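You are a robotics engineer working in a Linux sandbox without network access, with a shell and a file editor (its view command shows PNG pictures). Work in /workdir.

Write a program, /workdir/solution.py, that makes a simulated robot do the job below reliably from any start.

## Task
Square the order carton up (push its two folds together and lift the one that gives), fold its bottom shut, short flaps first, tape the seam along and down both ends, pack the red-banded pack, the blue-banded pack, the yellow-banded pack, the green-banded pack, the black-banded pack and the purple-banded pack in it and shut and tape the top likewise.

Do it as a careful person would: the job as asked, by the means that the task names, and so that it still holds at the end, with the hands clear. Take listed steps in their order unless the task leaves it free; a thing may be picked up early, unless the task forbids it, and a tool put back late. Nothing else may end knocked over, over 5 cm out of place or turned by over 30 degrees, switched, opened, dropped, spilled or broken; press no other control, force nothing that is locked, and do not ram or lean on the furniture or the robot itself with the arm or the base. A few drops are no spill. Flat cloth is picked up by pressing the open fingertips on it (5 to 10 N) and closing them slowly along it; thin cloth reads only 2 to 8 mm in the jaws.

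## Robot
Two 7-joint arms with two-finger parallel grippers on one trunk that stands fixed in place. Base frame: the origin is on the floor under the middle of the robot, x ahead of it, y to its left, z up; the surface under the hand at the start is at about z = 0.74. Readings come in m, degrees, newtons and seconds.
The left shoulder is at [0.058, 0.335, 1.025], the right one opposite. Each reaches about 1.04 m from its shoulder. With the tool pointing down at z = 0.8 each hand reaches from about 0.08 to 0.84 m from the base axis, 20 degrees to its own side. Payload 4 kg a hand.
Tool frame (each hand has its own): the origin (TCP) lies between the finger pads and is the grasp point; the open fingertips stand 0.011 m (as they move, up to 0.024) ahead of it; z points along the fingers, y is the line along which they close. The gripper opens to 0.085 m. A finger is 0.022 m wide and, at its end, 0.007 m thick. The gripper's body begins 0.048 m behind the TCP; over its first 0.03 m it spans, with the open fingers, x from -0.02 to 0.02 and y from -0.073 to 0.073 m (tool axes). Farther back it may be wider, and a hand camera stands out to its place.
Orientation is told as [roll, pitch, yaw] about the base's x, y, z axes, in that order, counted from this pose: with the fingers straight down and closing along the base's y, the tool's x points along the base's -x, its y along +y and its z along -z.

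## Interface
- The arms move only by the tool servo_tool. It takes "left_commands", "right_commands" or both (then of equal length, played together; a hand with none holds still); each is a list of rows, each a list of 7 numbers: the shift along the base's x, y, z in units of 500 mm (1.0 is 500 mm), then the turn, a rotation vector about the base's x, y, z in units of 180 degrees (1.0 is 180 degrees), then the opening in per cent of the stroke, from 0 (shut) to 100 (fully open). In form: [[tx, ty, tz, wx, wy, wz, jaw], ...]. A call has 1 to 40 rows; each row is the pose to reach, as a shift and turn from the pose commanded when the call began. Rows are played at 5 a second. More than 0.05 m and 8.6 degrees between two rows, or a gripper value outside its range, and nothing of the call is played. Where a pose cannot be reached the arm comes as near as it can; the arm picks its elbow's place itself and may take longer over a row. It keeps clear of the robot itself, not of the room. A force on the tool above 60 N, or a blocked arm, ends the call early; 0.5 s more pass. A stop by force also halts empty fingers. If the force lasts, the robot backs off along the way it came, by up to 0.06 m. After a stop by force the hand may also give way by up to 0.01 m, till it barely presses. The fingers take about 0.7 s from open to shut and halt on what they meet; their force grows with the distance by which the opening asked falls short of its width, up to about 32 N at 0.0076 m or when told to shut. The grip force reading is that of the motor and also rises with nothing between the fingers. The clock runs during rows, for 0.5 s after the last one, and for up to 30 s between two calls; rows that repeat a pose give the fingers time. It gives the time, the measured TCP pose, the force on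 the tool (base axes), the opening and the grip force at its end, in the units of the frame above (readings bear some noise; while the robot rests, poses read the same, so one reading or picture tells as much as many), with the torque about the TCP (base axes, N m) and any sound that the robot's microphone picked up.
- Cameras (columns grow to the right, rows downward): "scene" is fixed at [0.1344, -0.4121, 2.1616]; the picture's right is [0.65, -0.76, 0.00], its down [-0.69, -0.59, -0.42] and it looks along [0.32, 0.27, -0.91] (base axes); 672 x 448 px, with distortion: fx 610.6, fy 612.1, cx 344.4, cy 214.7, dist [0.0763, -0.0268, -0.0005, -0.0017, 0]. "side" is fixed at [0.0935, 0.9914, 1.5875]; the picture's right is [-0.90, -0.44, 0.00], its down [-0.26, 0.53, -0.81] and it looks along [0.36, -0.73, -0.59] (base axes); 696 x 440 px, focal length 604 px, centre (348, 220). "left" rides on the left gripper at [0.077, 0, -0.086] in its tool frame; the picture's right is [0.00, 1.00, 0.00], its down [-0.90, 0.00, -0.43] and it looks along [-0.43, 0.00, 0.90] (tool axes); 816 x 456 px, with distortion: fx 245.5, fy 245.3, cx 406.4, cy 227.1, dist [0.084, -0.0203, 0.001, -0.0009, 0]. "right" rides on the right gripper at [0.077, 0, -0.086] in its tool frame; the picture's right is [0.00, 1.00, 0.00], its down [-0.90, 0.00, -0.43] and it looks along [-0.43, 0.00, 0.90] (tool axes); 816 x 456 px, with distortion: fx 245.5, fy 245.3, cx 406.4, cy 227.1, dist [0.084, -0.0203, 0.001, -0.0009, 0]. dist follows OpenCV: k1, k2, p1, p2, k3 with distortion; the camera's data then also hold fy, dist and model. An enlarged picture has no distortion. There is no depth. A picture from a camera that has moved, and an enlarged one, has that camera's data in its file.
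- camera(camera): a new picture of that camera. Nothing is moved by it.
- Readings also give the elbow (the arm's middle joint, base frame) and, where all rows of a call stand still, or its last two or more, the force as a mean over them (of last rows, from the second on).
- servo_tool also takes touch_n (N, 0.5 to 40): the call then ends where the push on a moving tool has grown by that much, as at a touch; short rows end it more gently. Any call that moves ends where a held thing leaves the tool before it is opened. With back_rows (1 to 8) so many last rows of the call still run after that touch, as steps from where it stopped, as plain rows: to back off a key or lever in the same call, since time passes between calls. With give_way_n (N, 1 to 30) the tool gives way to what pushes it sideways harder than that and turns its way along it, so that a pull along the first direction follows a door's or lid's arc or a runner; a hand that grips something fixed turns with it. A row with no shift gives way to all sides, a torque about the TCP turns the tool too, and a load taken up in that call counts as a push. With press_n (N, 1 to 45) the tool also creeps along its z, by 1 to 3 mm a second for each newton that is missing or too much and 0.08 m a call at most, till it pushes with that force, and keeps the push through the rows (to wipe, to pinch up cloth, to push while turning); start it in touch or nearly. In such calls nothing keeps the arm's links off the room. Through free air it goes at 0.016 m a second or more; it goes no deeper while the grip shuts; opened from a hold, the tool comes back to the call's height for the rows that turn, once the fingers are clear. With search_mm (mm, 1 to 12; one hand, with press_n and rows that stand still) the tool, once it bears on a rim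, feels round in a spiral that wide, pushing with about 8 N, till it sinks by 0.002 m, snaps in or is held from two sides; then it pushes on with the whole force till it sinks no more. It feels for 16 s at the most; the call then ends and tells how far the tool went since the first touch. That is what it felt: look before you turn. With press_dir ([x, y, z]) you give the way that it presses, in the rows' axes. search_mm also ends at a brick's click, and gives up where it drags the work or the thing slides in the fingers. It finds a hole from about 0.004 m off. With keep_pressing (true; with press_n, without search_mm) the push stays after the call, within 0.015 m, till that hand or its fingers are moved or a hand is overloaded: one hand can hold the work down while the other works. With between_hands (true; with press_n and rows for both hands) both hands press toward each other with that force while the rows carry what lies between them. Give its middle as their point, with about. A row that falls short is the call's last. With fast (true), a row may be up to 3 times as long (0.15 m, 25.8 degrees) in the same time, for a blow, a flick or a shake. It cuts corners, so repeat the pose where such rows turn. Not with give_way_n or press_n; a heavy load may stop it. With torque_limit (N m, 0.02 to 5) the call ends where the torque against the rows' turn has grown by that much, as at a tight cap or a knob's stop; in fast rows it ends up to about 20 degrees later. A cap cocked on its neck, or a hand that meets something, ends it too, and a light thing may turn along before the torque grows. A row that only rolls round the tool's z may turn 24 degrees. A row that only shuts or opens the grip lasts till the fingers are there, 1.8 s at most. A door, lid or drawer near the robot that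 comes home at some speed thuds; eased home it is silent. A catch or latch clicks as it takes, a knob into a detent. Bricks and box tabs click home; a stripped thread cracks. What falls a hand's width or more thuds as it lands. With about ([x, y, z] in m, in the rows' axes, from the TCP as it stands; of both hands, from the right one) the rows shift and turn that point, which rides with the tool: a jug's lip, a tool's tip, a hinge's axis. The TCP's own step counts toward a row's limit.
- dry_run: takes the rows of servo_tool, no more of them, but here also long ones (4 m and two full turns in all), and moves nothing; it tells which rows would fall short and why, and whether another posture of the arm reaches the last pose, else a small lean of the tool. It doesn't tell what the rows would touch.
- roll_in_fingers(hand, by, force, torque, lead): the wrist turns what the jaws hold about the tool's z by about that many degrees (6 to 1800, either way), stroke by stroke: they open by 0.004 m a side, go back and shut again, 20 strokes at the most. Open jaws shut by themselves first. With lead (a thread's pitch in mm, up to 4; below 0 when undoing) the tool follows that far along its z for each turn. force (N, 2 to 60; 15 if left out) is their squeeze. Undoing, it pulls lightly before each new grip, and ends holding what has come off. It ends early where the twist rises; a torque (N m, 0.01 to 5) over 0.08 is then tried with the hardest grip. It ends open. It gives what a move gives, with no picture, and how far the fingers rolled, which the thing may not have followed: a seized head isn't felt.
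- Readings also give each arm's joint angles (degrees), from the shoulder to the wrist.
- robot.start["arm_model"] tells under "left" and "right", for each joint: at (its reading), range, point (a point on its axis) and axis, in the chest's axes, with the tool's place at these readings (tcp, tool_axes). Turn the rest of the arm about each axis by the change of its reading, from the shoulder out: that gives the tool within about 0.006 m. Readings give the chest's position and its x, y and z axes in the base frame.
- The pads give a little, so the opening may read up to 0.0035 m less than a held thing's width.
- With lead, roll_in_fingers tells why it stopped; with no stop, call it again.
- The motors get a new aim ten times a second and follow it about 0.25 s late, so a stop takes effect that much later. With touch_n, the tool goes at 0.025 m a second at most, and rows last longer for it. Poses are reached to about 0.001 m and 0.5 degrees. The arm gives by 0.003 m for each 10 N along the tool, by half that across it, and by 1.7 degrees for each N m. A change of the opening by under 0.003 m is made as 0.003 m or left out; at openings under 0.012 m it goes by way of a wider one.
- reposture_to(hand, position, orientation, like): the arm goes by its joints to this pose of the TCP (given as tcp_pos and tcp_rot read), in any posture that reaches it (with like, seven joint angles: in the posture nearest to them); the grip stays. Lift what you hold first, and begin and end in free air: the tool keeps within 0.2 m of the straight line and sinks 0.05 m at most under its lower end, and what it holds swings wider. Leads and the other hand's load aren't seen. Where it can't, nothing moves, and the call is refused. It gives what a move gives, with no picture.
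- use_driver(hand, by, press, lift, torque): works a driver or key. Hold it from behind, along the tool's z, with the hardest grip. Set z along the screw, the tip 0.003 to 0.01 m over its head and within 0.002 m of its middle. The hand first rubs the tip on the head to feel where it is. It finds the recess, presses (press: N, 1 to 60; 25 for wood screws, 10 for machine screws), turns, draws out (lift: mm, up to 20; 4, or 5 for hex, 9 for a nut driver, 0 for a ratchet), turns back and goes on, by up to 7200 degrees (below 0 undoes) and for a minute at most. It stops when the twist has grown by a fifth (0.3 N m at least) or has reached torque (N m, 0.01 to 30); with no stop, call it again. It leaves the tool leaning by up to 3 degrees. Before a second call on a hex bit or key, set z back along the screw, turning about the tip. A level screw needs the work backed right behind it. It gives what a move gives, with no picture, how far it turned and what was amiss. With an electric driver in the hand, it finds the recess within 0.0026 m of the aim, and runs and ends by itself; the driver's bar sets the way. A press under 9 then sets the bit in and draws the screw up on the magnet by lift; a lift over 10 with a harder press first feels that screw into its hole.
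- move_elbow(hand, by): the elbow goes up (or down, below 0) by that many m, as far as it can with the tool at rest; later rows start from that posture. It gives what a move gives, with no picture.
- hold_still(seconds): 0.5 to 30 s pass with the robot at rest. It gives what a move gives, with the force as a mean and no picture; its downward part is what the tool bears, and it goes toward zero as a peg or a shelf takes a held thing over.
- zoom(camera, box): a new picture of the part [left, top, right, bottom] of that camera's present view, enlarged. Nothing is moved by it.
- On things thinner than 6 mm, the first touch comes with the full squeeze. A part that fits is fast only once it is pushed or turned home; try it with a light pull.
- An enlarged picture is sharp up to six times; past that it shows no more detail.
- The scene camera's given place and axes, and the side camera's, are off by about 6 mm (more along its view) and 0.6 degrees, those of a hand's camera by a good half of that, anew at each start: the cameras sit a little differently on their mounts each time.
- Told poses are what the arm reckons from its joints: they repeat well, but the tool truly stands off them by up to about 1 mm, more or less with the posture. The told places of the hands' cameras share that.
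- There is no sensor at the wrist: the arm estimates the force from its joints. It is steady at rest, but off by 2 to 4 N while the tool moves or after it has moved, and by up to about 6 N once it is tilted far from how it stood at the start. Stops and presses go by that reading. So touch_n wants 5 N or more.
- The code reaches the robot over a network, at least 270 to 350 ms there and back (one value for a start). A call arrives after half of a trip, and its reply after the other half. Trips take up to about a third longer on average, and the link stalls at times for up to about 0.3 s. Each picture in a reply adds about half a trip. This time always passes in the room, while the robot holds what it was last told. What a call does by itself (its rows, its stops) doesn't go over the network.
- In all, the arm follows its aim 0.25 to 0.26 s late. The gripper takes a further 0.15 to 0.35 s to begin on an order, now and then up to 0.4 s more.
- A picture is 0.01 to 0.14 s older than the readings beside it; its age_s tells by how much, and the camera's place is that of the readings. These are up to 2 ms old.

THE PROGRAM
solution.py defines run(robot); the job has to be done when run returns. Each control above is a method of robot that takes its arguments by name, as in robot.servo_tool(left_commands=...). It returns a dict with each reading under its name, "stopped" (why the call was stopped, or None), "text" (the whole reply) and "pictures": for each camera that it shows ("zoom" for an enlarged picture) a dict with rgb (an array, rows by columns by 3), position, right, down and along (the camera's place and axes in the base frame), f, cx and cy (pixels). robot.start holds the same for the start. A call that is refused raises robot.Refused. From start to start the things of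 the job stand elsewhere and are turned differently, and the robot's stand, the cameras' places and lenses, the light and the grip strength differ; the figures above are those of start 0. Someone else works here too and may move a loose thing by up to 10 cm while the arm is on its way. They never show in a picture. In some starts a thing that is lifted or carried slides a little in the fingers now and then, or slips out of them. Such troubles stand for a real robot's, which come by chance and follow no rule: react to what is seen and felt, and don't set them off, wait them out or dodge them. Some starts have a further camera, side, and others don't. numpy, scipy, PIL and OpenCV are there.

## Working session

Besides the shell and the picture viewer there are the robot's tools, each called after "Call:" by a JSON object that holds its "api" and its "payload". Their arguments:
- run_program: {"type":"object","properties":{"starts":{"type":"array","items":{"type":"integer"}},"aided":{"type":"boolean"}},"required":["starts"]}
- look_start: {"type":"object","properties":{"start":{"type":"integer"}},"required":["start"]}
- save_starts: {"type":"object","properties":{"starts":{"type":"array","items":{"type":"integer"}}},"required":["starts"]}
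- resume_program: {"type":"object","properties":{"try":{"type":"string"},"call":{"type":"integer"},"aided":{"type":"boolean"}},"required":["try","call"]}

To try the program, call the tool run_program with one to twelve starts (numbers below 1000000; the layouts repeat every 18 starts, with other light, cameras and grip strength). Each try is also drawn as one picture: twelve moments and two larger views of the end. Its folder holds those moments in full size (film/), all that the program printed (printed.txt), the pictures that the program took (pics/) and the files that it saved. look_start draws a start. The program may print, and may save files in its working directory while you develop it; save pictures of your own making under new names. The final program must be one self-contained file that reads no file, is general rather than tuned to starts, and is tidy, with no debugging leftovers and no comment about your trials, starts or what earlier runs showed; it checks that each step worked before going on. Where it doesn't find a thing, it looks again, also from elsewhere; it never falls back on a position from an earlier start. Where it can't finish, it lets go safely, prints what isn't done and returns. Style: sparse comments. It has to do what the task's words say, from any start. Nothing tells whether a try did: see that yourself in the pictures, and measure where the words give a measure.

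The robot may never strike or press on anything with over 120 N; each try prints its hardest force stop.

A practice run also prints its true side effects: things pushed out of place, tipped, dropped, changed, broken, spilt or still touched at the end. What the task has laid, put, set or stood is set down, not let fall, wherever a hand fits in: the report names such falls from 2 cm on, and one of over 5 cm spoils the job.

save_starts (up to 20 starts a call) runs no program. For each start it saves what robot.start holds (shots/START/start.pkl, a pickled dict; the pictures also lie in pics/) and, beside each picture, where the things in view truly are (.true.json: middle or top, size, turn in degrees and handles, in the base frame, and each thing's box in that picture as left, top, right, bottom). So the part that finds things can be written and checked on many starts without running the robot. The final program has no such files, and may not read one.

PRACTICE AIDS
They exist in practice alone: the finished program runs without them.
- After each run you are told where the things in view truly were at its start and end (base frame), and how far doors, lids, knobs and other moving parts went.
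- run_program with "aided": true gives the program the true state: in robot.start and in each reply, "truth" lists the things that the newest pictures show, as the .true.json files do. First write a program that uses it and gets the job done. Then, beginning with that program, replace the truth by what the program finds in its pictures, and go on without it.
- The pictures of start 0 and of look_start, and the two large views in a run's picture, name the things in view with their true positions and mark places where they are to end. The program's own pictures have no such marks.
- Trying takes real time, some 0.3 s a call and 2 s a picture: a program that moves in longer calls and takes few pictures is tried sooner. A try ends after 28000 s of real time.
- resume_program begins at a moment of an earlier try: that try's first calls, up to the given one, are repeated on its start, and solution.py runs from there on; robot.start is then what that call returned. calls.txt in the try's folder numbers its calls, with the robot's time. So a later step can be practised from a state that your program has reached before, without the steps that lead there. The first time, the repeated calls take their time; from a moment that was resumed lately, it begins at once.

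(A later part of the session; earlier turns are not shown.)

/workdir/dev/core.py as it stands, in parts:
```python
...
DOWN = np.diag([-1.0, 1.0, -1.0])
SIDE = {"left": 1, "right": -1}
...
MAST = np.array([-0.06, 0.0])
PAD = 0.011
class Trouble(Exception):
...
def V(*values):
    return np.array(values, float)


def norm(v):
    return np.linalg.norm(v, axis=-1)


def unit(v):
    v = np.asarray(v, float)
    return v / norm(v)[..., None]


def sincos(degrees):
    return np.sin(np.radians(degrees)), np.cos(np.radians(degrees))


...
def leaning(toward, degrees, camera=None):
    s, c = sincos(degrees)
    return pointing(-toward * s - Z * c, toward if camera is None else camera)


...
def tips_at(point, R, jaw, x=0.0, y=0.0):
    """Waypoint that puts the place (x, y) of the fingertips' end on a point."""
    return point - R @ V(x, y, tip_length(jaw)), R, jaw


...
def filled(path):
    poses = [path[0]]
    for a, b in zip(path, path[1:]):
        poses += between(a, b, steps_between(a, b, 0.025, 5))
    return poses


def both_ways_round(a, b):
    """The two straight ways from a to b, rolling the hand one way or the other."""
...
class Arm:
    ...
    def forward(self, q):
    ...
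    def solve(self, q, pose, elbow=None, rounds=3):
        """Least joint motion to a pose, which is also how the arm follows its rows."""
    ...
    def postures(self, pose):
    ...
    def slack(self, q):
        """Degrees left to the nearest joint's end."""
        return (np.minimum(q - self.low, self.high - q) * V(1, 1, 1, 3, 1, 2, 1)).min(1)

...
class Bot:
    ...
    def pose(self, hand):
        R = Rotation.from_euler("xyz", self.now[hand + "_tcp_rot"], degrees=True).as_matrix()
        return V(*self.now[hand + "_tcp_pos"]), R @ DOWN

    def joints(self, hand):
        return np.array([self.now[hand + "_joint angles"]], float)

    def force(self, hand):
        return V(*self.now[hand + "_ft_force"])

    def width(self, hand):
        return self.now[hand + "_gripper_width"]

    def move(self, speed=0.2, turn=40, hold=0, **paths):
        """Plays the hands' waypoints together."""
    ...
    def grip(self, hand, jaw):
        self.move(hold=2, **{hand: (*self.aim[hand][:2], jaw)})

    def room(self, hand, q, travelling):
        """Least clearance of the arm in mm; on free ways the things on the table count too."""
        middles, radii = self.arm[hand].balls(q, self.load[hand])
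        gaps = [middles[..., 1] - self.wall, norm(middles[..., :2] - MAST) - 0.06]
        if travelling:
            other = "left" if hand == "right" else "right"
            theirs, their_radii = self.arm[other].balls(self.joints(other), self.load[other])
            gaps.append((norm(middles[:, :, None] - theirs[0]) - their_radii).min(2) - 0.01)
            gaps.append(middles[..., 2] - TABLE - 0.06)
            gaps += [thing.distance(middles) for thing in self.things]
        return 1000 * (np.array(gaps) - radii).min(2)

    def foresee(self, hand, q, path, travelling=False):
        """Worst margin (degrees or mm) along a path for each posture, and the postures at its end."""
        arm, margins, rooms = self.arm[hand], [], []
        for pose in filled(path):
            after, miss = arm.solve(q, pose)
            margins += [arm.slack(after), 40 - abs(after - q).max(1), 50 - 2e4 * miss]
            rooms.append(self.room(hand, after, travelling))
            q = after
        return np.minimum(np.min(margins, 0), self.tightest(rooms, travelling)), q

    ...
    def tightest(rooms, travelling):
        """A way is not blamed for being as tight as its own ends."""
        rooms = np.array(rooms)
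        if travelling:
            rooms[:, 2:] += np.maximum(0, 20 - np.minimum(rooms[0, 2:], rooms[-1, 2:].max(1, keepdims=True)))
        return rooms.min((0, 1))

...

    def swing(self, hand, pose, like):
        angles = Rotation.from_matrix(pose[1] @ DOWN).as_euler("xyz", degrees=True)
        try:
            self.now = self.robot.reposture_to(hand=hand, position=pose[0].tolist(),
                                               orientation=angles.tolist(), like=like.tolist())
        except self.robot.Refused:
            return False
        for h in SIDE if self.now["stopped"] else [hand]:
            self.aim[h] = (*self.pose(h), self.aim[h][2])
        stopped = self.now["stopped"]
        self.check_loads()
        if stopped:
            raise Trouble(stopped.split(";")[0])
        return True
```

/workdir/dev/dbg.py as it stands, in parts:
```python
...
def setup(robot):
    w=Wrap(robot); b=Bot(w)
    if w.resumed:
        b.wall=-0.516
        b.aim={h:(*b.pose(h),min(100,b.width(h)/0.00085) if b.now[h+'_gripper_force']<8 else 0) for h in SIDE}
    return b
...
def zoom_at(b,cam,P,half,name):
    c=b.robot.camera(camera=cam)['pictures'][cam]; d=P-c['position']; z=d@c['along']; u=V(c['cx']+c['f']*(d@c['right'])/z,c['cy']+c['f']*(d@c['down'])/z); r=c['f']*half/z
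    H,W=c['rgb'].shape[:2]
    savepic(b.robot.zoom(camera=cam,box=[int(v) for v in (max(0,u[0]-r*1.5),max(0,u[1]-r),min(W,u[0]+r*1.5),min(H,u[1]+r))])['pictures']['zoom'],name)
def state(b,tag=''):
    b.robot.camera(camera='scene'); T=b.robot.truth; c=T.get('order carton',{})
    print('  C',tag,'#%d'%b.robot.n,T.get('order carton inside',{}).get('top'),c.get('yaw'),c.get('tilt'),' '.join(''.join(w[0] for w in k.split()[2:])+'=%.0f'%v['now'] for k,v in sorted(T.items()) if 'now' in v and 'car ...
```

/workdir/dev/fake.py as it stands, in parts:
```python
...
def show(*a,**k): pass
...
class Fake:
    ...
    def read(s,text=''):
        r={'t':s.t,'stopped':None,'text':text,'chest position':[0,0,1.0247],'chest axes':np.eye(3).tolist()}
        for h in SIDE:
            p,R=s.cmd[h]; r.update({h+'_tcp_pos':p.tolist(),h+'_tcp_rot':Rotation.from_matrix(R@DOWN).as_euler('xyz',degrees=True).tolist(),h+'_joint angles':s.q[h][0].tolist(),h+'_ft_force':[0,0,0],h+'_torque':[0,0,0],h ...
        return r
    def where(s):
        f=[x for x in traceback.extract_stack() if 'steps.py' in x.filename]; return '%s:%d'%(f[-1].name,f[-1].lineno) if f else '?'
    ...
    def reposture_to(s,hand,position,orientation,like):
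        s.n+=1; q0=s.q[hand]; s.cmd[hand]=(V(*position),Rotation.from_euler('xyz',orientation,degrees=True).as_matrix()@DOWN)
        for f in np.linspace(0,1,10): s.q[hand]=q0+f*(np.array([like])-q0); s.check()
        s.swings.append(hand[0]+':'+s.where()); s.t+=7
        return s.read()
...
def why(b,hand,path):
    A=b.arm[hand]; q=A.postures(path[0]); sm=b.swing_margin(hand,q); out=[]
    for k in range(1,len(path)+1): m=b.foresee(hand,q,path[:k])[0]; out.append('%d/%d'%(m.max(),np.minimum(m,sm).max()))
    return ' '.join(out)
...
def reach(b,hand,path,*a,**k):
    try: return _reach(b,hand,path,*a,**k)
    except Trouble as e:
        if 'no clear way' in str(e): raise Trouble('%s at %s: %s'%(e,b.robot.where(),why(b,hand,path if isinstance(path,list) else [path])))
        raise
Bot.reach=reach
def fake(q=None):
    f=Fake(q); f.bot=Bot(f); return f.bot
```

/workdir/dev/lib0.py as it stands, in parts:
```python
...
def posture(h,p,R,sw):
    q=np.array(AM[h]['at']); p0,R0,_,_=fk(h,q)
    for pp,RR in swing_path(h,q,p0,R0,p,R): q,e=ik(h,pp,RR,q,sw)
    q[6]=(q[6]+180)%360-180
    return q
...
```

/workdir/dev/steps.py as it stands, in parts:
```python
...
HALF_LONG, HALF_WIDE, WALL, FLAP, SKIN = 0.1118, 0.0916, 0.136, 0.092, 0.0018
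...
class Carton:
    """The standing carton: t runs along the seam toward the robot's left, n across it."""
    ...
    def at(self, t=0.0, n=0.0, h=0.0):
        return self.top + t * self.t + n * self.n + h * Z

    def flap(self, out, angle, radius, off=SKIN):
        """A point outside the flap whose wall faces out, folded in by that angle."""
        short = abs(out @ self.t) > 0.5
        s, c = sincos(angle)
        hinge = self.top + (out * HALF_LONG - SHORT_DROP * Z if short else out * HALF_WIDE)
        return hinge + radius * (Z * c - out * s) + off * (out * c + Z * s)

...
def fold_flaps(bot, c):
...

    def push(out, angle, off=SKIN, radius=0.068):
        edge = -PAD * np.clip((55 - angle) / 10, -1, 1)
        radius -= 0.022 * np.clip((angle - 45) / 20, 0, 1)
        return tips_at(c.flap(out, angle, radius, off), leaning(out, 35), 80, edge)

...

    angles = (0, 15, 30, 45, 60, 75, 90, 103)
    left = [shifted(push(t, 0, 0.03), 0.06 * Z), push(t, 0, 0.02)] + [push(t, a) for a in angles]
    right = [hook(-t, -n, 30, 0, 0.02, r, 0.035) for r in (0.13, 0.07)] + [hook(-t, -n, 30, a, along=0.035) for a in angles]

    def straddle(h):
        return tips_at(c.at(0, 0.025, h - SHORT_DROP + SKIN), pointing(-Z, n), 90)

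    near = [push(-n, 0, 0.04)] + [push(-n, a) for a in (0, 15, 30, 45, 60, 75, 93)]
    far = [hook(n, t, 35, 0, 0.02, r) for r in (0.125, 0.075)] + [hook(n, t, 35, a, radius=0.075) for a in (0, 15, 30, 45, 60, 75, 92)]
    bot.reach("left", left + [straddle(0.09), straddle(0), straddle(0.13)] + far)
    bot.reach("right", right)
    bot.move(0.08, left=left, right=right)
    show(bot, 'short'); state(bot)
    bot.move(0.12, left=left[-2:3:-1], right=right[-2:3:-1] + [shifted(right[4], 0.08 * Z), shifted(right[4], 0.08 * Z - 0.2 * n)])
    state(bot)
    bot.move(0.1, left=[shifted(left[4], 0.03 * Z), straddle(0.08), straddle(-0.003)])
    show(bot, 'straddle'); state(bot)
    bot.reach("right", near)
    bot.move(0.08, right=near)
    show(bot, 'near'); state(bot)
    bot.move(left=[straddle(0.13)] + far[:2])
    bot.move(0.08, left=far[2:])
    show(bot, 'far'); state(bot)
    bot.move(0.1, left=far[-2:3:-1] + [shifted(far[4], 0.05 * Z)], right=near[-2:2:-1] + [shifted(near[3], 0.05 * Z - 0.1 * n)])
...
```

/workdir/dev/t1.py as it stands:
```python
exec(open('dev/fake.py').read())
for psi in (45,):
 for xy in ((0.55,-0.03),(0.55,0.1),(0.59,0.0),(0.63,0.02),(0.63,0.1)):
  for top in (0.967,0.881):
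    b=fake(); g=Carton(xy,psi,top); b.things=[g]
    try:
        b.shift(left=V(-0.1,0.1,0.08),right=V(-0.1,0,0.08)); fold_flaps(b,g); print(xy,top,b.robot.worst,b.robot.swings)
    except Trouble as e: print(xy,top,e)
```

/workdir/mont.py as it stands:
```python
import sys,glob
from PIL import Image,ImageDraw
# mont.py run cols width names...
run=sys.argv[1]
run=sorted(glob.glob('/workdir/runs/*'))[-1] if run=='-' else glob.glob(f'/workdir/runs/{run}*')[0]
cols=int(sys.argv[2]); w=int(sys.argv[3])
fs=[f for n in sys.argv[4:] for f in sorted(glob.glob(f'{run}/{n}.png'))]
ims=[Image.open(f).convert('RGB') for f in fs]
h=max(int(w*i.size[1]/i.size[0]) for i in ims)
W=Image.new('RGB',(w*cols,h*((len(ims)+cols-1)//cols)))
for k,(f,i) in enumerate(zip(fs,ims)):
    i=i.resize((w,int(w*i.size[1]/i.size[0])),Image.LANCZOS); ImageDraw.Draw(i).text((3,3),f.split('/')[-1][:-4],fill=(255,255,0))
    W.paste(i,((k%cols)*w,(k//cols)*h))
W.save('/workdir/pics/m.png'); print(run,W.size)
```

```bash
cd /workdir && sed -i 's/pointing(-Z, n), 90)/leaning(t, 3 + 180 * h, n), 90)/' dev/steps.py && python3 dev/t1.py | cut -c1-220; ./mk2 <<'E'
def run(robot):
    b=setup(robot)
    g=Carton((0.59,0.001),50.7,0.967); b.things=[g]
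    fold_flaps(b,g)
E
```

```text
(0.55, -0.03) 0.967 {'arms': (58, 'fold_flaps:80'), 'hands': (-23, 'fold_flaps:80'), 'y': (-495, '?'), 'lim': (6, 'fold_flaps:71'), 'mast': (74, 'fold_flaps:73')} ['l:fold_flaps:71']
(0.55, -0.03) 0.881 {'arms': (58, 'fold_flaps:80'), 'hands': (-23, 'fold_flaps:80'), 'y': (-495, '?'), 'lim': (6, 'fold_flaps:71'), 'mast': (69, 'fold_flaps:73')} ['l:fold_flaps:71']
(0.55, 0.1) 0.967 {'arms': (33, 'fold_flaps:80'), 'hands': (-23, 'fold_flaps:80'), 'y': (-495, '?'), 'lim': (6, 'fold_flaps:71'), 'mast': (95, 'fold_flaps:71')} ['l:fold_flaps:71', 'r:fold_flaps:79']
(0.55, 0.1) 0.881 {'arms': (15, 'fold_flaps:80'), 'hands': (-23, 'fold_flaps:80'), 'y': (-495, '?'), 'lim': (6, 'fold_flaps:71'), 'mast': (97, 'fold_flaps:71')} ['l:fold_flaps:71']
(0.59, 0.0) 0.967 {'arms': (58, 'fold_flaps:80'), 'hands': (-23, 'fold_flaps:80'), 'y': (-495, '?'), 'lim': (6, 'fold_flaps:71'), 'mast': (65, 'fold_flaps:71')} ['l:fold_flaps:71']
(0.59, 0.0) 0.881 {'arms': (58, 'fold_flaps:80'), 'hands': (-23, 'fold_flaps:80'), 'y': (-495, '?'), 'lim': (6, 'fold_flaps:71'), 'mast': (63, 'fold_flaps:71')} ['l:fold_flaps:71']
(0.63, 0.02) 0.967 {'arms': (58, 'fold_flaps:80'), 'hands': (-23, 'fold_flaps:80'), 'y': (-495, '?'), 'lim': (6, 'fold_flaps:71'), 'mast': (90, 'fold_flaps:71')} ['l:fold_flaps:71']
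(0.63, 0.02) 0.881 {'arms': (58, 'fold_flaps:80'), 'hands': (-23, 'fold_flaps:80'), 'y': (-495, '?'), 'lim': (6, 'fold_flaps:71'), 'mast': (98, 'fold_flaps:71')} ['l:fold_flaps:71']
(0.63, 0.1) 0.967 {'arms': (44, 'fold_flaps:80'), 'hands': (-23, 'fold_flaps:80'), 'y': (-495, '?'), 'lim': (6, 'fold_flaps:71'), 'mast': (118, 'fold_flaps:71')} ['l:fold_flaps:71']
(0.63, 0.1) 0.881 {'arms': (52, 'fold_flaps:80'), 'hands': (-23, 'fold_flaps:80'), 'y': (-495, '?'), 'lim': (6, 'fold_flaps:71'), 'mast': (124, 'fold_flaps:71')} ['l:fold_flaps:71']
```

Call:
{"api": "resume_program", "payload": {"try": "027_start0", "call": 91, "aided": true}}

```text
start 0: the program crashed; ended at 129 s after 1 calls; force stops 0; side effects: none; picture: runs/028_start0/film.png
truly, at the start (base frame, m): order carton middle [0.595, 0.02, 0.742], turned -90.0 degrees; red-banded pack middle [0.457, 0.276, 0.765], turned 0.0 degrees; order carton inside top [0.533, 0.02, 0.833], turned -90.0 degrees; blue-banded pack middle [0.542, 0.276, 0.765], turned 0.0 degrees; yellow-banded pack middle [0.627, 0.276, 0.765], turned 0.0 degrees; green-banded pack middle [0.712, 0.276, 0.765], turned 0.0 degrees; black-banded pack middle [0.515, -0.51, 0.765], turned 90.0 degrees; purple-banded pack middle [0.725, -0.51, 0.765], turned 90.0 degrees; order carton back bottom flap middle [0.481, -0.16, 0.752], turned to 0.0 degrees (shut 90.0, open 0.0); order carton back wall middle [0.595, -0.16, 0.752], turned to 178.0 degrees (shut 90.0, open 0.0); red tape gun middle [0.594, -0.374, 0.769], turned 0.0 degrees; order carton left bottom flap middle [0.485, 0.04, 0.749], turned to 0.0 degrees (shut 90.0, open 0.0); order carton left wall middle [0.595, 0.04, 0.749], turned to 2.0 degrees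 (shut 90.0, open 0.0); order carton front bottom flap middle [0.481, 0.02, 0.742], turned to 0.0 degrees (shut 90.0, open 0.0); order carton back top flap middle [0.709, -0.16, 0.752], turned to 0.0 degrees (shut 90.0, open 0.0); order carton left top flap middle [0.705, 0.04, 0.749], turned to 0.0 degrees (shut 90.0, open 0.0)
truly, at the end (base frame, m): order carton middle [0.532, -0.07, 0.899], turned -39.0 degrees; red-banded pack middle [0.457, 0.276, 0.765], turned 0.0 degrees; order carton inside top [0.59, 0.001, 0.961], turned -39.0 degrees; blue-banded pack middle [0.542, 0.276, 0.765], turned 0.0 degrees; yellow-banded pack middle [0.627, 0.276, 0.765], turned 0.0 degrees; green-banded pack middle [0.712, 0.276, 0.765], turned 0.0 degrees; black-banded pack middle [0.515, -0.51, 0.765], turned 90.0 degrees; purple-banded pack middle [0.725, -0.51, 0.765], turned 90.0 degrees; order carton left bottom flap middle [0.504, 0.071, 1.009], turned to -0.1 degrees (shut 90.0, open 0.0); order carton front bottom flap middle [0.532, -0.07, 1.013], turned to 0.1 degrees (shut 90.0, open 0.0); order carton right bottom flap middle [0.677, -0.07, 1.009], turned to -0.0 degrees (shut 90.0, open 0.0); order carton back bottom flap middle [0.649, 0.071, 1.013], turned to 0.0 degrees (shut 90.0, open 0.0); order carton left wall middle [0.504, 0.071, 0.899], turned to 89.2 degrees (shut 90.0, open 0.0); order carton back wall middle [0.649, 0.071, 0.899], turned to 90.8 degrees (shut 90.0, open 0.0); order carton right wall middle [0.678, -0.07, 0.899], turned to 89.2 degrees (shut 90.0, open 0.0); order carton left top flap middle [0.504, 0.071, 0.789], turned to 0.0 degrees (shut 90.0, open 0.0)
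truly, parts that move: order carton back bottom flap turns from 90 (shut) to 0 (open) degrees: 0 at the start, 0 to 0 on the way, 0 at the end; order carton back wall turns from 90 (shut) to 0 (open) degrees: 178 at the start, 90.6 to 178 on the way, 90.8 at the end; order carton left bottom flap turns from 90 (shut) to 0 (open) degrees: 0 at the start, -0.2 to 0 on the way, -0.1 at the end; order carton left wall turns from 90 (shut) to 0 (open) degrees: 2 at the start, 2 to 89.4 on the way, 89.2 at the end; order carton front bottom flap turns from 90 (shut) to 0 (open) degrees: 0 at the start, 0 to 0.1 on the way, 0.1 at the end; order carton back top flap turns from 90 (shut) to 0 (open) degrees: 0 at the start, 0 to 0 on the way, 0 at the end; order carton left top flap turns from 90 (shut) to 0 (open) degrees: 0 at the start, 0 to 0 on the way, 0 at the end; order carton right bottom flap turns from 90 (shut) to 0 (open) degrees: -0 at the start, -0 to -0 on the way, -0 at the end
Traceback (most recent call last):
  File "solution.py", line 474, in run
    fold_flaps(b,g)
    ~~~~~~~~~~^^^^^
  File "solution.py", line 409, in fold_flaps
    bot.reach("right", right)
    ~~~~~~~~~^^^^^^^^^^^^^^^^
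  File "solution.py", line 321, in reach
    raise Trouble("the %s arm finds no clear way" % hand)
<run_path>.Trouble: the right arm finds no clear way
```

```bash
cd /workdir && python3 - <<'E'
s=open('dev/core.py').read()
s=s.replace("""        gaps = [middles[..., 1] - self.wall, norm(middles[..., :2] - MAST) - 0.06]
""","""        own_side = 0.1 * SIDE[hand] * middles[:, 3:4, 1] + radii + 0.005
        gaps = [middles[..., 1] - self.wall, np.minimum(norm(middles[..., :2] - MAST) - 0.06, own_side)]
""")
s=s.replace("""            rooms[:, 2:] += np""","""            rooms[:, :2] += np.maximum(0, 15 - rooms[0, :2])
            rooms[:, 2:] += np""")
open('dev/core.py','w').write(s)
f=open('dev/fake.py').read()
i=f.index('def why'); j=f.index('def fake')
w=f[i:j]; open('dev/fake.py','w').write(f[:i]+f[j:]+'''
def resumed(run,call):
    import glob
    L=json.load(open(glob.glob(f'/workdir/runs/{run}*')[0]+'/joints.json')); N=len(open(glob.glob(f'/workdir/runs/{run}*')[0]+'/calls.txt').read().strip().split('\\n'))
    return fake(L[call-N-1])
''')
d=open('dev/dbg.py').read()
d=d.replace("s.n=0\n","s.n=0; s.log=[]; s.qq=None\n",1).replace("            return r\n        return f","""                s.qq={h:r[h+'_joint angles'] for h in SIDE}
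            s.log.append(s.qq); json.dump(s.log,open('joints.json','w'))
            return r
        return f
    def where(s):
        import traceback; f=traceback.extract_stack()[-3]; return '%s:%d'%(f.name,f.lineno)""")
open('dev/dbg.py','w').write(d+w)
E
python3 dev/t1.py | cut -c1-220; ./mk2 <<'E'
def run(robot):
    b=setup(robot)
    g=Carton((0.59,0.001),50.7,0.967); b.things=[g]
    fold_flaps(b,g)
E
```

```text
(0.55, -0.03) 0.967 {'arms': (58, 'fold_flaps:80'), 'hands': (-23, 'fold_flaps:80'), 'y': (-495, '?'), 'lim': (6, 'fold_flaps:71'), 'mast': (235, 'fold_flaps:85')} ['l:fold_flaps:71']
(0.55, -0.03) 0.881 {'arms': (58, 'fold_flaps:80'), 'hands': (-23, 'fold_flaps:80'), 'y': (-495, '?'), 'lim': (6, 'fold_flaps:71'), 'mast': (251, 'fold_flaps:77')} ['l:fold_flaps:71']
(0.55, 0.1) 0.967 {'arms': (58, 'fold_flaps:80'), 'hands': (-23, 'fold_flaps:80'), 'y': (-499, 'fold_flaps:85'), 'lim': (6, 'fold_flaps:71'), 'mast': (203, 'fold_flaps:71')} ['l:fold_flaps:71', 'r:fold_flaps:79']
(0.55, 0.1) 0.881 {'arms': (58, 'fold_flaps:80'), 'hands': (-23, 'fold_flaps:80'), 'y': (-495, '?'), 'lim': (6, 'fold_flaps:71'), 'mast': (243, 'fold_flaps:85')} ['l:fold_flaps:71']
(0.59, 0.0) 0.967 {'arms': (58, 'fold_flaps:80'), 'hands': (-23, 'fold_flaps:80'), 'y': (-495, '?'), 'lim': (6, 'fold_flaps:71'), 'mast': (265, 'fold_flaps:85')} ['l:fold_flaps:71']
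(0.59, 0.0) 0.881 {'arms': (58, 'fold_flaps:80'), 'hands': (-23, 'fold_flaps:80'), 'y': (-495, '?'), 'lim': (6, 'fold_flaps:71'), 'mast': (262, 'fold_flaps:80')} ['l:fold_flaps:71']
(0.63, 0.02) 0.967 {'arms': (58, 'fold_flaps:80'), 'hands': (-23, 'fold_flaps:80'), 'y': (-495, '?'), 'lim': (6, 'fold_flaps:71'), 'mast': (268, 'fold_flaps:77')} ['l:fold_flaps:71']
(0.63, 0.02) 0.881 {'arms': (58, 'fold_flaps:80'), 'hands': (-23, 'fold_flaps:80'), 'y': (-495, '?'), 'lim': (6, 'fold_flaps:71'), 'mast': (268, 'fold_flaps:80')} ['l:fold_flaps:71']
(0.63, 0.1) 0.967 {'arms': (58, 'fold_flaps:80'), 'hands': (-23, 'fold_flaps:80'), 'y': (-495, '?'), 'lim': (6, 'fold_flaps:71'), 'mast': (261, 'fold_flaps:85')} ['l:fold_flaps:71']
(0.63, 0.1) 0.881 {'arms': (58, 'fold_flaps:80'), 'hands': (-23, 'fold_flaps:80'), 'y': (-495, '?'), 'lim': (6, 'fold_flaps:71'), 'mast': (254, 'fold_flaps:80')} ['l:fold_flaps:71']
```

Call:
{"api": "resume_program", "payload": {"try": "027_start0", "call": 91, "aided": true}}

```text
start 0: the program ran to its end; ended at 169 s after 17 calls; force stops 0; side effects: none; picture: runs/029_start0/film.png
truly, at the start (base frame, m): order carton middle [0.595, 0.02, 0.742], turned -90.0 degrees; red-banded pack middle [0.457, 0.276, 0.765], turned 0.0 degrees; order carton inside top [0.533, 0.02, 0.833], turned -90.0 degrees; blue-banded pack middle [0.542, 0.276, 0.765], turned 0.0 degrees; yellow-banded pack middle [0.627, 0.276, 0.765], turned 0.0 degrees; green-banded pack middle [0.712, 0.276, 0.765], turned 0.0 degrees; black-banded pack middle [0.515, -0.51, 0.765], turned 90.0 degrees; purple-banded pack middle [0.725, -0.51, 0.765], turned 90.0 degrees; order carton back bottom flap middle [0.481, -0.16, 0.752], turned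 to 0.0 degrees (shut 90.0, open 0.0); order carton back wall middle [0.595, -0.16, 0.752], turned to 178.0 degrees (shut 90.0, open 0.0); red tape gun middle [0.594, -0.374, 0.769], turned 0.0 degrees; order carton left bottom flap middle [0.485, 0.04, 0.749], turned to 0.0 degrees (shut 90.0, open 0.0); order carton left wall middle [0.595, 0.04, 0.749], turned to 2.0 degrees (shut 90.0, open 0.0); order carton front bottom flap middle [0.481, 0.02, 0.742], turned to 0.0 degrees (shut 90.0, open 0.0); order carton back top flap middle [0.709, -0.16, 0.752], turned to 0.0 degrees (shut 90.0, open 0.0); order carton left top flap middle [0.705, 0.04, 0.749], turned to 0.0 degrees (shut 90.0, open 0.0)
truly, at the end (base frame, m): order carton middle [0.535, -0.067, 0.899], turned -39.0 degrees; red-banded pack middle [0.457, 0.276, 0.765], turned 0.0 degrees; order carton inside top [0.593, 0.004, 0.961], turned -39.0 degrees; blue-banded pack middle [0.542, 0.276, 0.765], turned 0.0 degrees; yellow-banded pack middle [0.627, 0.276, 0.765], turned 0.0 degrees; green-banded pack middle [0.712, 0.276, 0.765], turned 0.0 degrees; black-banded pack middle [0.515, -0.51, 0.765], turned 90.0 degrees; purple-banded pack middle [0.725, -0.51, 0.765], turned 90.0 degrees; order carton back bottom flap middle [0.635, 0.047, 1.0], turned to 44.9 degrees (shut 90.0, open 0.0); order carton front bottom flap middle [0.557, -0.04, 0.996], turned to 50.6 degrees (shut 90.0, open 0.0); order carton left bottom flap middle [0.543, 0.043, 0.964], turned to 88.7 degrees (shut 90.0, open 0.0); order carton right bottom flap middle [0.647, -0.039, 0.964], turned to 88.5 degrees (shut 90.0, open 0.0); order carton back wall middle [0.655, 0.072, 0.899], turned to 91.6 degrees (shut 90.0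, open 0.0); order carton left wall middle [0.508, 0.073, 0.899], turned to 88.4 degrees (shut 90.0, open 0.0); order carton right wall middle [0.682, -0.069, 0.899], turned to 88.4 degrees (shut 90.0, open 0.0); order carton front top flap middle [0.536, -0.066, 0.785], turned to 2.0 degrees (shut 90.0, open 0.0)
truly, parts that move: order carton back bottom flap turns from 90 (shut) to 0 (open) degrees: 0 at the start, 0 to 88.3 on the way, 44.9 at the end; order carton back wall turns from 90 (shut) to 0 (open) degrees: 178 at the start, 90.6 to 178 on the way, 91.6 at the end; order carton left bottom flap turns from 90 (shut) to 0 (open) degrees: 0 at the start, -0.1 to 98.2 on the way, 88.7 at the end; order carton left wall turns from 90 (shut) to 0 (open) degrees: 2 at the start, 2 to 89.4 on the way, 88.4 at the end; order carton front bottom flap turns from 90 (shut) to 0 (open) degrees: 0 at the start, 0 to 90 on the way, 50.6 at the end; order carton back top flap turns from 90 (shut) to 0 (open) degrees: 0 at the start, 0 to 6.9 on the way, 6.9 at the end; order carton left top flap turns from 90 (shut) to 0 (open) degrees: 0 at the start, 0 to 0 on the way, 0 at the end; order carton right bottom flap turns from 90 (shut) to 0 (open) degrees: -0 at the start, -0 to 99.4 on the way, 88.5 at the end
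short #3 | l [539  43 978] F[3.3 1.5 4.1] w69 | r [650 -10 979] F[-0.8 -0.4  5. ] w0
  C  #4 [0.591, 0.005, 0.961] -37.0 90 lbf=98 lw=89 rbf=99
  C  #6 [0.591, 0.004, 0.961] -38.0 90 lbf=52 lw=89 rbf=52
straddle #7 | l [605  20 979] F[ 1.2 -0.7  5.8] w77 | r [ 549 -189 1128] F[ 0.   2.4 -1.6] w0
  C  #8 [0.591, 0.004, 0.961] -38.0 90 lbf=91 lw=89 rbf=89
near #10 | l [604  19 978] F[ 0.6 -2.   3.9] w77 | r [562 -32 996] F[ 0.1  2.5 13. ] w69
  C  #11 [0.599, 0.013, 0.961] -38.0 90 btf=7 fbf=76 lbf=92 lw=89 rbf=89
  #13 servo ['stopped in row 7 (right hand): the held thing left the tool; the commanded pose is now the measured one']
far #14 | l [601  26 992] F[5.6 0.4 2.3] w0 | r [561 -34 988] F[-2.  -0.6  6.2] w69
  C  #15 [0.589, 0.0, 0.961] -38.0 90 bbf=88 btf=7 fbf=90 ftf=10 lbf=90 lw=88 rbf=90
  C  #17 [0.593, 0.004, 0.961] -39.0 90 bbf=45 btf=7 fbf=51 ftf=2 lbf=89 lw=88 rbf=88
```

```bash
cd /workdir && ./mk2 <<'E'
def run(robot):
    b=setup(robot)
    c=Carton((0.591,0.004),51.7,0.967); b.things=[c]; t,n=c.t,c.n
    def push(out, angle, off=SKIN):
        edge = -PAD * np.clip((55 - angle) / 10, -1, 1)
        radius = np.interp(angle,(0,45,65),(0.085,0.066,0.046))
        return tips_at(c.flap(out, angle, radius, off), leaning(out, 35), 80, edge)
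    b.move(0.05,left=tips_at(c.at(0, 0.025, -0.011), leaning(t, 1, n), 90))
    b.reach('right',push(-n,0,0.04))
    for a in (0,7,15,25,35,45,60,75,93):
        b.move(0.08,hold=2,right=push(-n,a)); print(a,[(b.force(h)@n).round(1).item() for h in SIDE],[b.force(h)[2].item() for h in SIDE],end=''); state(b)
        if a in (35,60): zoom_at(b,'scene',c.top+0.03*Z,0.12,'s%d'%a)
E
```

```text
(no output)
```

Call:
{"api": "resume_program", "payload": {"try": "029_start0", "call": 98, "aided": true}}

```text
start 0: the program ran to its end; ended at 175 s after 24 calls; force stops 0; side effects: order carton left bottom is still touched; order carton right bottom is still touched; order carton front bottom is still touched; picture: runs/030_start0/film.png
truly, at the start (base frame, m): order carton middle [0.595, 0.02, 0.742], turned -90.0 degrees; red-banded pack middle [0.457, 0.276, 0.765], turned 0.0 degrees; order carton inside top [0.533, 0.02, 0.833], turned -90.0 degrees; blue-banded pack middle [0.542, 0.276, 0.765], turned 0.0 degrees; yellow-banded pack middle [0.627, 0.276, 0.765], turned 0.0 degrees; green-banded pack middle [0.712, 0.276, 0.765], turned 0.0 degrees; black-banded pack middle [0.515, -0.51, 0.765], turned 90.0 degrees; purple-banded pack middle [0.725, -0.51, 0.765], turned 90.0 degrees; order carton back bottom flap middle [0.481, -0.16, 0.752], turned to 0.0 degrees (shut 90.0, open 0.0); order carton back wall middle [0.595, -0.16, 0.752], turned to 178.0 degrees (shut 90.0, open 0.0); red tape gun middle [0.594, -0.374, 0.769], turned 0.0 degrees; order carton left bottom flap middle [0.485, 0.04, 0.749], turned to 0.0 degrees (shut 90.0, open 0.0); order carton left wall middle [0.595, 0.04, 0.749], turned to 2.0 degrees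 (shut 90.0, open 0.0); order carton front bottom flap middle [0.481, 0.02, 0.742], turned to 0.0 degrees (shut 90.0, open 0.0); order carton back top flap middle [0.709, -0.16, 0.752], turned to 0.0 degrees (shut 90.0, open 0.0); order carton left top flap middle [0.705, 0.04, 0.749], turned to 0.0 degrees (shut 90.0, open 0.0)
truly, at the end (base frame, m): order carton middle [0.536, -0.064, 0.899], turned -37.0 degrees; red-banded pack middle [0.457, 0.276, 0.765], turned 0.0 degrees; order carton inside top [0.592, 0.008, 0.961], turned -37.0 degrees; blue-banded pack middle [0.542, 0.276, 0.765], turned 0.0 degrees; yellow-banded pack middle [0.627, 0.276, 0.765], turned 0.0 degrees; green-banded pack middle [0.712, 0.276, 0.765], turned 0.0 degrees; black-banded pack middle [0.515, -0.51, 0.765], turned 90.0 degrees; purple-banded pack middle [0.725, -0.51, 0.765], turned 90.0 degrees; order carton front bottom flap middle [0.563, -0.028, 0.971], turned to 85.5 degrees (shut 90.0, open 0.0); order carton right bottom flap middle [0.648, -0.033, 0.958], turned to 96.6 degrees (shut 90.0, open 0.0); order carton left bottom flap middle [0.54, 0.046, 0.957], turned to 97.7 degrees (shut 90.0, open 0.0); order carton back bottom flap middle [0.652, 0.078, 1.013], turned to 0.0 degrees (shut 90.0, open 0.0); order carton back wall middle [0.652, 0.078, 0.899], turned to 92.0 degrees (shut 90.0, open 0.0); order carton left wall middle [0.505, 0.075, 0.899], turned to 88.0 degrees (shut 90.0, open 0.0); order carton right wall middle [0.683, -0.061, 0.899], turned to 88.0 degrees (shut 90.0, open 0.0); order carton back top flap middle [0.651, 0.076, 0.785], turned to 2.8 degrees (shut 90.0, open 0.0)
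truly, parts that move: order carton back bottom flap turns from 90 (shut) to 0 (open) degrees: 0 at the start, 0 to 0 on the way, 0 at the end; order carton back wall turns from 90 (shut) to 0 (open) degrees: 178 at the start, 90.8 to 178 on the way, 92 at the end; order carton left bottom flap turns from 90 (shut) to 0 (open) degrees: 0 at the start, -0.1 to 98.2 on the way, 97.7 at the end; order carton left wall turns from 90 (shut) to 0 (open) degrees: 2 at the start, 2 to 89.2 on the way, 88 at the end; order carton front bottom flap turns from 90 (shut) to 0 (open) degrees: 0 at the start, 0 to 85.5 on the way, 85.5 at the end; order carton back top flap turns from 90 (shut) to 0 (open) degrees: 0 at the start, 0 to 3.7 on the way, 2.8 at the end; order carton left top flap turns from 90 (shut) to 0 (open) degrees: 0 at the start, 0 to 0 on the way, 0 at the end; order carton right bottom flap turns from 90 (shut) to 0 (open) degrees: -0 at the start, -0 to 99.4 on the way, 96.6 at the end
0 [-1.4, -0.4] [5.8, 0.0]  C  #4 [0.591, 0.007, 0.961] -37.0 90 btf=2 lbf=98 lw=88 rbf=96
7 [-0.1, -1.7] [5.7, 0.5]  C  #6 [0.591, 0.008, 0.961] -37.0 90 btf=2 fbf=4 lbf=98 lw=88 rbf=96
15 [1.5, -3.4] [5.3, 1.7]  C  #8 [0.592, 0.009, 0.961] -37.0 90 btf=3 fbf=11 lbf=98 lw=88 rbf=96
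25 [2.0, -4.5] [5.7, 4.1]  C  #10 [0.593, 0.01, 0.961] -37.0 90 btf=4 fbf=19 lbf=98 lw=88 rbf=96
35 [1.9, -2.9] [5.8, 5.6]  C  #12 [0.593, 0.01, 0.961] -37.0 90 btf=4 fbf=29 lbf=98 lw=88 rbf=97
45 [1.6, -1.9] [5.8, 5.7]  C  #16 [0.592, 0.01, 0.961] -37.0 90 btf=4 fbf=39 lbf=98 lw=88 rbf=97
60 [1.2, -2.3] [5.8, 4.6]  C  #18 [0.592, 0.009, 0.961] -37.0 90 btf=4 fbf=54 lbf=98 lw=88 rbf=97
75 [1.4, -0.8] [5.9, 7.5]  C  #22 [0.592, 0.009, 0.961] -37.0 90 btf=4 fbf=66 lbf=98 lw=88 rbf=97
93 [0.4, -0.1] [5.8, 6.4]  C  #24 [0.592, 0.008, 0.961] -37.0 90 btf=3 fbf=85 lbf=98 lw=88 rbf=97
```

```bash
cd /workdir && python3 - <<'E'
s=open('dev/steps.py').read()
s=s.replace("""    def push(out, angle, off=SKIN, radius=0.068):
        edge = -PAD * np.clip((55 - angle) / 10, -1, 1)
        radius -= 0.022 * np.clip((angle - 45) / 20, 0, 1)
""","""    def push(out, angle, off=SKIN):
        edge = -PAD * np.clip((55 - angle) / 10, -1, 1)
        radius = np.interp(angle, (0, 45, 65), (0.082, 0.066, 0.046))
""").replace("c.at(0, 0.025, h","c.at(0, 0.033, h").replace("straddle(-0.003)]","straddle(-0.009)]").replace("60, 75, 93)]","60, 78, 99)]")
s+='''

# Tape gun, in its own axes from the handle's middle: x toward the nose, z up as it lies.
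ROLL, ROLLER, ROLLER_RADIUS = V(0.132, 0.026, 0), V(0.2355, -0.0325, 0), 0.012
GUN_GRIP, GUN_SLANT, GUN_HEIGHT = V(0.045, 0, 0.002), 46, 0.029
GUN_BALLS = [(ROLL, 0.06), (V(0.23, -0.025, 0), 0.035), (V(-0.045, 0, 0), 0.02)]


def gun_grasp(gun, jaw, up=0.0, slant=GUN_SLANT):
    place, axes = gun
    return place + axes @ GUN_GRIP + up * Z, axes @ leaning(-X, slant, X), jaw


def roller_at(c, held, along, height, lean):
    """Waypoint that puts the roller over the seam, the handle leaning ahead."""
    s, co = sincos(lean)
    nose, back = -Z * co - c.t * s, Z * s - c.t * co
    R = np.column_stack([nose, back, np.cross(nose, back)]) @ held[1].T
    return c.at(along, 0, height) - R @ (held[0] + held[1] @ ROLLER), R, 0


def tape_strokes(c, held):
    end, top, tab = HALF_LONG + SKIN + ROLLER_RADIUS, SKIN + ROLLER_RADIUS, 0.06
    first = [(-end - 0.05, 0.03, -3), (-end - 0.02, -tab, -3), (-end + 0.009, -tab, -3), (-end + 0.009, -0.002, -3),
             (-end + 0.011, top - 0.007, 3), (-end + 0.022, top - 0.005, 12), (0, top - 0.005, 15)]
    second = [(0.05, top - 0.006, 35), (end - 0.022, top - 0.007, 50), (end - 0.010, top - 0.008, 52),
              (end - 0.007, -0.002, 54), (end - 0.007, -tab, 54)]
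    return [[roller_at(c, held, *w) for w in stroke] for stroke in (first, second)]
'''
open('dev/steps.py','w').write(s)
E
cat > dev/e1.py <<'E'
def exp(b):
    c=Carton((0.593,0.004),51,0.967,0.07); b.things=[c]; t,n=c.t,c.n
    gun=(V(0.5,-0.392,0.769),np.eye(3))
    b.reach('right',[gun_grasp(gun,60,0.12),gun_grasp(gun,60),gun_grasp(gun,0,0.27)]); b.move(0.1,right=gun_grasp(gun,60)); b.grip('right',0)
    p,R=b.pose('right'); held=(R.T@(gun[0]-p),R.T@gun[1]); b.load['right']=[(*(held[0]+held[1]@m),r) for m,r in GUN_BALLS]
    b.move(0.12,right=gun_grasp(gun,0,0.27))
    def h1(h): return tips_at(c.at(0.08,0,SKIN+h),leaning(t,30),100,-PAD)
    def h2(h): return tips_at(c.at(0,0.055,SKIN+h),leaning(n,25),80,-PAD)
    over=[h1(0.03),tips_at(c.at(0.09,0.09,0.04),leaning(unit(t+n),30),90),h2(0.03)]
    b.reach('left',[h1(0.09),h1(0)]+over+[h2(0)]); b.move(0.08,left=h1(-0.002))
    A,B=tape_strokes(c,held)
    b.reach('right',A+B); b.move(0.1,right=A[1]); b.move(0.02,hold=2,right=A[2]); show(b,'stick'); b.move(0.05,25,right=A[3:]); show(b,'mid'); state(b)
    b.move(0.12,left=over); state(b); b.move(0.05,left=h2(-0.001)); show(b,'h2')
    b.move(0.05,25,right=B[:2]); show(b,'edge'); b.move(0.04,25,right=B[2:]); show(b,'down'); state(b)
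    zoom_at(b,'side',c.at(0.11,0,-0.02),0.09,'s0')
    for lam in (48,44,40,36,32):
        b.move(0.04,15,hold=2,right=roller_at(c,held,0.1186,-0.06,lam)); print(lam,b.heard,b.force('right'),b.width('right'))
    zoom_at(b,'side',c.at(0.11,0,-0.02),0.09,'s1')
    b.move(0.04,right=roller_at(c,held,0.16,-0.06,32)); print(b.heard,b.force('right'))
    zoom_at(b,'side',c.at(0.11,0,-0.02),0.09,'s2')
def run(robot): exp(setup(robot))
E
python3 -c "
exec(open('dev/fake.py').read()); exec(open('dev/e1.py').read()); b=resumed('029',108); exp(b); print(b.robot.worst,b.robot.swings)" 2>&1 | tail -2; ./mk2 < dev/e1.py
```

```text
                                 ^^^^^^^^^^^^^^^^^^^^^^^^^^^^^^^^^^^^^^^^^^^^^^^^^^^^^^^^^^^^^^^^^^^^^^^^^^^^^^^^^^^^^^^^^^^^^^^^^^^^^^^
Trouble: the right arm finds no clear way at ?: 39/15 32/15 32/15 32/15 32/15 32/13 31/12 15/7 10/-33 10/-34 10/-41 10/-57
```

```bash
cd /workdir && python3 - <<'E'
s=open('dev/core.py').read()
i=s.index("    def foresee("); j=s.index("    def swing(self")
s=s[:i]+'''    def foresee(self, hand, q, path, allowance=None):
        """Worst margin (degrees or mm) along a path for each posture, and the postures at its end."""
        arm, margins = self.arm[hand], []
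        for pose in filled(path):
            after, miss = arm.solve(q, pose)
            room = self.room(hand, after, False) if allowance is None else self.room(hand, after) + allowance
            margins += [arm.slack(after), 40 - abs(after - q).max(1), 50 - 2e4 * miss, room.min(0)]
            q = after
        return np.min(margins, 0), q

    def swing_margin(self, hand, starts, goals, allowance):
        """Worst margin of moving by the joints straight from each start to its goal."""
        ways = np.linspace(*np.broadcast_arrays(starts, goals), 21)
        tcp = self.arm[hand].forward(ways.reshape(-1, 7))[0].reshape(21, -1, 3)
        stray = norm(tcp - np.linspace(tcp[0], tcp[-1], 21)).max(0)
        sink = np.minimum(tcp[0, :, 2], tcp[-1, :, 2]) - tcp[..., 2].min(0)
        room = (self.room(hand, ways.reshape(-1, 7)) + allowance).min(0).reshape(21, -1).min(0)
        return np.min([room, 1000 * (0.2 - stray), 1000 * (0.05 - sink)], 0)

    def reach(self, hand, path):
        """Goes through free air to the path's first waypoint, in a posture that suits the whole path."""
        path = path if isinstance(path, list) else [path]
        arm, here = self.arm[hand], self.joints(hand)
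        goals = arm.postures(path[0])
        ends = np.minimum(self.room(hand, here), self.room(hand, goals).max(1, keepdims=True))
        allowance = np.maximum(0, 16 - ends)
        ways, margins = both_ways_round(self.aim[hand], path[0]), []
        for way in ways:
            margin, q = self.foresee(hand, here, [self.aim[hand]] + way, allowance)
            margins.append(min(margin[0], self.foresee(hand, q, path)[0][0]))
            if margins[-1] > 10:
                return self.move(**{hand: way})
        stations = [self.aim[hand], ways[0][3], ways[1][3], path[0]]
        for margin, route in self.routes(hand, goals, self.foresee(hand, goals, path)[0], stations, allowance):
            if margin > max(*margins, 0) and all(self.swing(hand, q) for q in route):
                return self.move(**{hand: path[0]})
            if abs(self.joints(hand) - here).max() > 5:
                return self.reach(hand, path)
        if max(margins) <= 0:
            raise Trouble("the %s arm finds no clear way" % hand)
        self.move(**{hand: ways[int(np.argmax(margins))]})

    def routes(self, hand, goals, worth, stations, allowance):
        """The best chains of postures to one of the goals: direct, or by way of one more posture."""
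        arm, here = self.arm[hand], self.joints(hand)
        margins = np.minimum(worth, self.swing_margin(hand, here, goals, allowance))
        found = [(m, [q]) for m, q in zip(margins, goals)]
        if margins.max() < min(10, worth.max() - 2):
            vias = np.vstack([arm.postures(pose) for pose in stations])
            first = np.minimum(arm.slack(vias), self.swing_margin(hand, here, vias, allowance))
            vias, first = vias[first > 0], first[first > 0]
            for i in np.argsort(-worth)[:16 if len(vias) else 0]:
                both = np.minimum(np.minimum(first, worth[i]), self.swing_margin(hand, vias, goals[i], allowance))
                found += [(m, [via, goals[i]]) for m, via in zip(both, vias)]
        found.sort(key=lambda r: 0.01 * norm(np.diff([here[0], *r[1]], axis=0)).sum() - min(r[0], 20))
        return found[:3]

'''+s[j:]
s=s.replace('''    def swing(self, hand, pose, like):
        angles = Rotation.from_matrix(pose[1] @ DOWN).as_euler("xyz", degrees=True)
        try:
            self.now = self.robot.reposture_to(hand=hand, position=pose[0].tolist(),
                                               orientation=angles.tolist(), like=like.tolist())''','''    def swing(self, hand, q):
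        p, R = self.arm[hand].forward(q[None])[:2]
        angles = Rotation.from_matrix(R[0] @ DOWN).as_euler("xyz", degrees=True)
        try:
            self.now = self.robot.reposture_to(hand=hand, position=p[0].tolist(),
                                               orientation=angles.tolist(), like=q.tolist())''')
s=s.replace("def room(self, hand, q, travelling):","def room(self, hand, q, travelling=True):")
open('dev/core.py','w').write(s)
d=open('dev/dbg.py').read()
d=d.replace("sm=b.swing_margin(hand,q);","sm=b.swing_margin(hand,b.joints(hand),q,0);")
open('dev/dbg.py','w').write(d)
E
time python3 -c "
exec(open('dev/fake.py').read()); exec(open('dev/e1.py').read()); b=resumed('029',108); exp(b); print(b.robot.worst,b.robot.swings)" 2>&1 | tail -1; ./mk2 < dev/e1.py
```

```text
{'arms': (4, '?'), 'hands': (-20, '?'), 'y': (-497, '?'), 'lim': (8, '?'), 'mast': (106, '?')} ['l:?', 'r:?', 'r:?']
real	0m2.057s
user	0m2.125s
sys	0m0.133s
```

Call:
{"api": "resume_program", "payload": {"try": "029_start0", "call": 107, "aided": true}}

```text
start 0: the program crashed; ended at 201 s after 11 calls; force stops 0; side effects: order carton back bottom is still touched; order carton front bottom is still touched; order gun is still touched; picture: runs/031_start0/film.png
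truly, at the start (base frame, m): order carton middle [0.595, 0.02, 0.742], turned -90.0 degrees; red-banded pack middle [0.457, 0.276, 0.765], turned 0.0 degrees; order carton inside top [0.533, 0.02, 0.833], turned -90.0 degrees; blue-banded pack middle [0.542, 0.276, 0.765], turned 0.0 degrees; yellow-banded pack middle [0.627, 0.276, 0.765], turned 0.0 degrees; green-banded pack middle [0.712, 0.276, 0.765], turned 0.0 degrees; black-banded pack middle [0.515, -0.51, 0.765], turned 90.0 degrees; purple-banded pack middle [0.725, -0.51, 0.765], turned 90.0 degrees; order carton back bottom flap middle [0.481, -0.16, 0.752], turned to 0.0 degrees (shut 90.0, open 0.0); order carton back wall middle [0.595, -0.16, 0.752], turned to 178.0 degrees (shut 90.0, open 0.0); red tape gun middle [0.594, -0.374, 0.769], turned 0.0 degrees; order carton left bottom flap middle [0.485, 0.04, 0.749], turned to 0.0 degrees (shut 90.0, open 0.0); order carton left wall middle [0.595, 0.04, 0.749], turned to 2.0 degrees (shut 90.0, open 0.0); order carton front bottom flap middle [0.481, 0.02, 0.742], turned to 0.0 degrees (shut 90.0, open 0.0); order carton back top flap middle [0.709, -0.16, 0.752], turned to 0.0 degrees (shut 90.0, open 0.0); order carton left top flap middle [0.705, 0.04, 0.749], turned to 0.0 degrees (shut 90.0, open 0.0)
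truly, at the end (base frame, m): order carton middle [0.536, -0.067, 0.899], turned -39.0 degrees; red-banded pack middle [0.457, 0.276, 0.765], turned 0.0 degrees; order carton inside top [0.594, 0.005, 0.961], turned -39.0 degrees; blue-banded pack middle [0.542, 0.276, 0.765], turned 0.0 degrees; yellow-banded pack middle [0.627, 0.276, 0.765], turned 0.0 degrees; green-banded pack middle [0.712, 0.276, 0.765], turned 0.0 degrees; black-banded pack middle [0.515, -0.51, 0.765], turned 90.0 degrees; purple-banded pack middle [0.725, -0.51, 0.765], turned 90.0 degrees; order carton left bottom flap middle [0.544, 0.044, 0.963], turned to 90.0 degrees (shut 90.0, open 0.0); red tape gun middle [0.593, -0.376, 1.034], turned 0.0 degrees; order carton left wall middle [0.509, 0.074, 0.899], turned to 88.4 degrees (shut 90.0, open 0.0); order carton front bottom flap middle [0.564, -0.031, 0.967], turned to 90.3 degrees (shut 90.0, open 0.0); order carton back bottom flap middle [0.627, 0.037, 0.967], turned to 90.3 degrees (shut 90.0, open 0.0); order carton back wall middle [0.656, 0.073, 0.899], turned to 91.6 degrees (shut 90.0, open 0.0); order carton right bottom flap middle [0.648, -0.038, 0.963], turned to 90.0 degrees (shut 90.0, open 0.0); order carton left top flap middle [0.509, 0.074, 0.789], turned to 0.0 degrees (shut 90.0, open 0.0)
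truly, parts that move: order carton back bottom flap turns from 90 (shut) to 0 (open) degrees: 0 at the start, 0 to 90.3 on the way, 90.3 at the end; order carton back wall turns from 90 (shut) to 0 (open) degrees: 178 at the start, 90.6 to 178 on the way, 91.6 at the end; order carton left bottom flap turns from 90 (shut) to 0 (open) degrees: 0 at the start, 0 to 92.1 on the way, 90 at the end; order carton left wall turns from 90 (shut) to 0 (open) degrees: 2 at the start, 2 to 89.4 on the way, 88.4 at the end; order carton front bottom flap turns from 90 (shut) to 0 (open) degrees: 0 at the start, 0 to 90.3 on the way, 90.3 at the end; order carton back top flap turns from 90 (shut) to 0 (open) degrees: 0 at the start, 0 to 6.9 on the way, 6.9 at the end; order carton left top flap turns from 90 (shut) to 0 (open) degrees: 0 at the start, 0 to 0 on the way, 0 at the end; order carton right bottom flap turns from 90 (shut) to 0 (open) degrees: 88.5 at the start, 88.5 to 90 on the way, 90 at the end
 -67  19  76] off 2
  refused reposture_to it found no way there; nothing moved
  refused reposture_to it found no way there; nothing moved
  refused reposture_to it found no way there; nothing moved
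Traceback (most recent call last):
  File "solution.py", line 521, in reach
    try: return _reach(b,hand,path,*a,**k)
                ~~~~~~^^^^^^^^^^^^^^^^^^^^
  File "solution.py", line 317, in reach
    raise Trouble("the %s arm finds no clear way" % hand)
<run_path>.Trouble: the right arm finds no clear way

During handling of the above exception, another exception occurred:

Traceback (most recent call last):
  File "solution.py", line 521, in reach
    try: return _reach(b,hand,path,*a,**k)
                ~~~~~~^^^^^^^^^^^^^^^^^^^^
  File "solution.py", line 315, in reach
    return self.reach(hand, path)
           ~~~~~~~~~~^^^^^^^^^^^^
  File "solution.py", line 523, in reach
    if 'no clear way' in str(e): raise Trouble('%s at %s: %s'%(e,b.robot.where(),why(b,hand,path if isinstance(path,list) else [path])))
                                 ^^^^^^^^^^^^^^^^^^^^^^^^^^^^^^^^^^^^^^^^^^^^^^^^^^^^^^^^^^^^^^^^^^^^^^^^^^^^^^^^^^^^^^^^^^^^^^^^^^^^^^^
<run_path>.Trouble: the right arm finds no clear way at reach:315: 39/30 32/30 32/30 32/30 32/30 32/30 31/29 15/15 10/10 10/10 10/10 10/10

During handling of the above exception, another exception occurred:

Traceback (most recent call last):
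  File "solution.py", line 546, in run
    def run(robot): exp(setup(robot))
                    ~~~^^^^^^^^^^^^^^
  File "solution.py", line 537, in exp
    b.reach('right',A+B); b.move(0.1,right=A[1]); b.move(0.02,hold=2,right=A[2]); show(b,'stick'); b.move(0.05,25,right=A[3:]); show(b,'mid'); state(b)
    ~~~~~~~^^^^^^^^^^^^^
  File "solution.py", line 523, in reach
    if 'no clear way' in str(e): raise Trouble('%s at %s: %s'%(e,b.robot.where(),why(b,hand,path if isinstance(path,list) else [path])))
                                 ^^^^^^^^^^^^^^^^^^^^^^^^^^^^^^^^^^^^^^^^^^^^^^^^^^^^^^^^^^^^^^^^^^^^^^^^^^^^^^^^^^^^^^^^^^^^^^^^^^^^^^^
<run_path>.Trouble: the right arm finds no clear way at reach:315: 39/30 32/30 32/30 32/30 32/30 32/30 31/29 15/15 10/10 10/10 10/10 10/10 at exp:537: 39/30 32/30 32/30 32/30 32/30 32/30 31/29 15/15 10/10 10/10 10/10 10/10
```

```bash
cd /workdir && python3 mont.py - 3 560 's?'
```

```text
Traceback (most recent call last):
  File "/workdir/mont.py", line 9, in <module>
    h=max(int(w*i.size[1]/i.size[0]) for i in ims)
ValueError: max() iterable argument is empty
```

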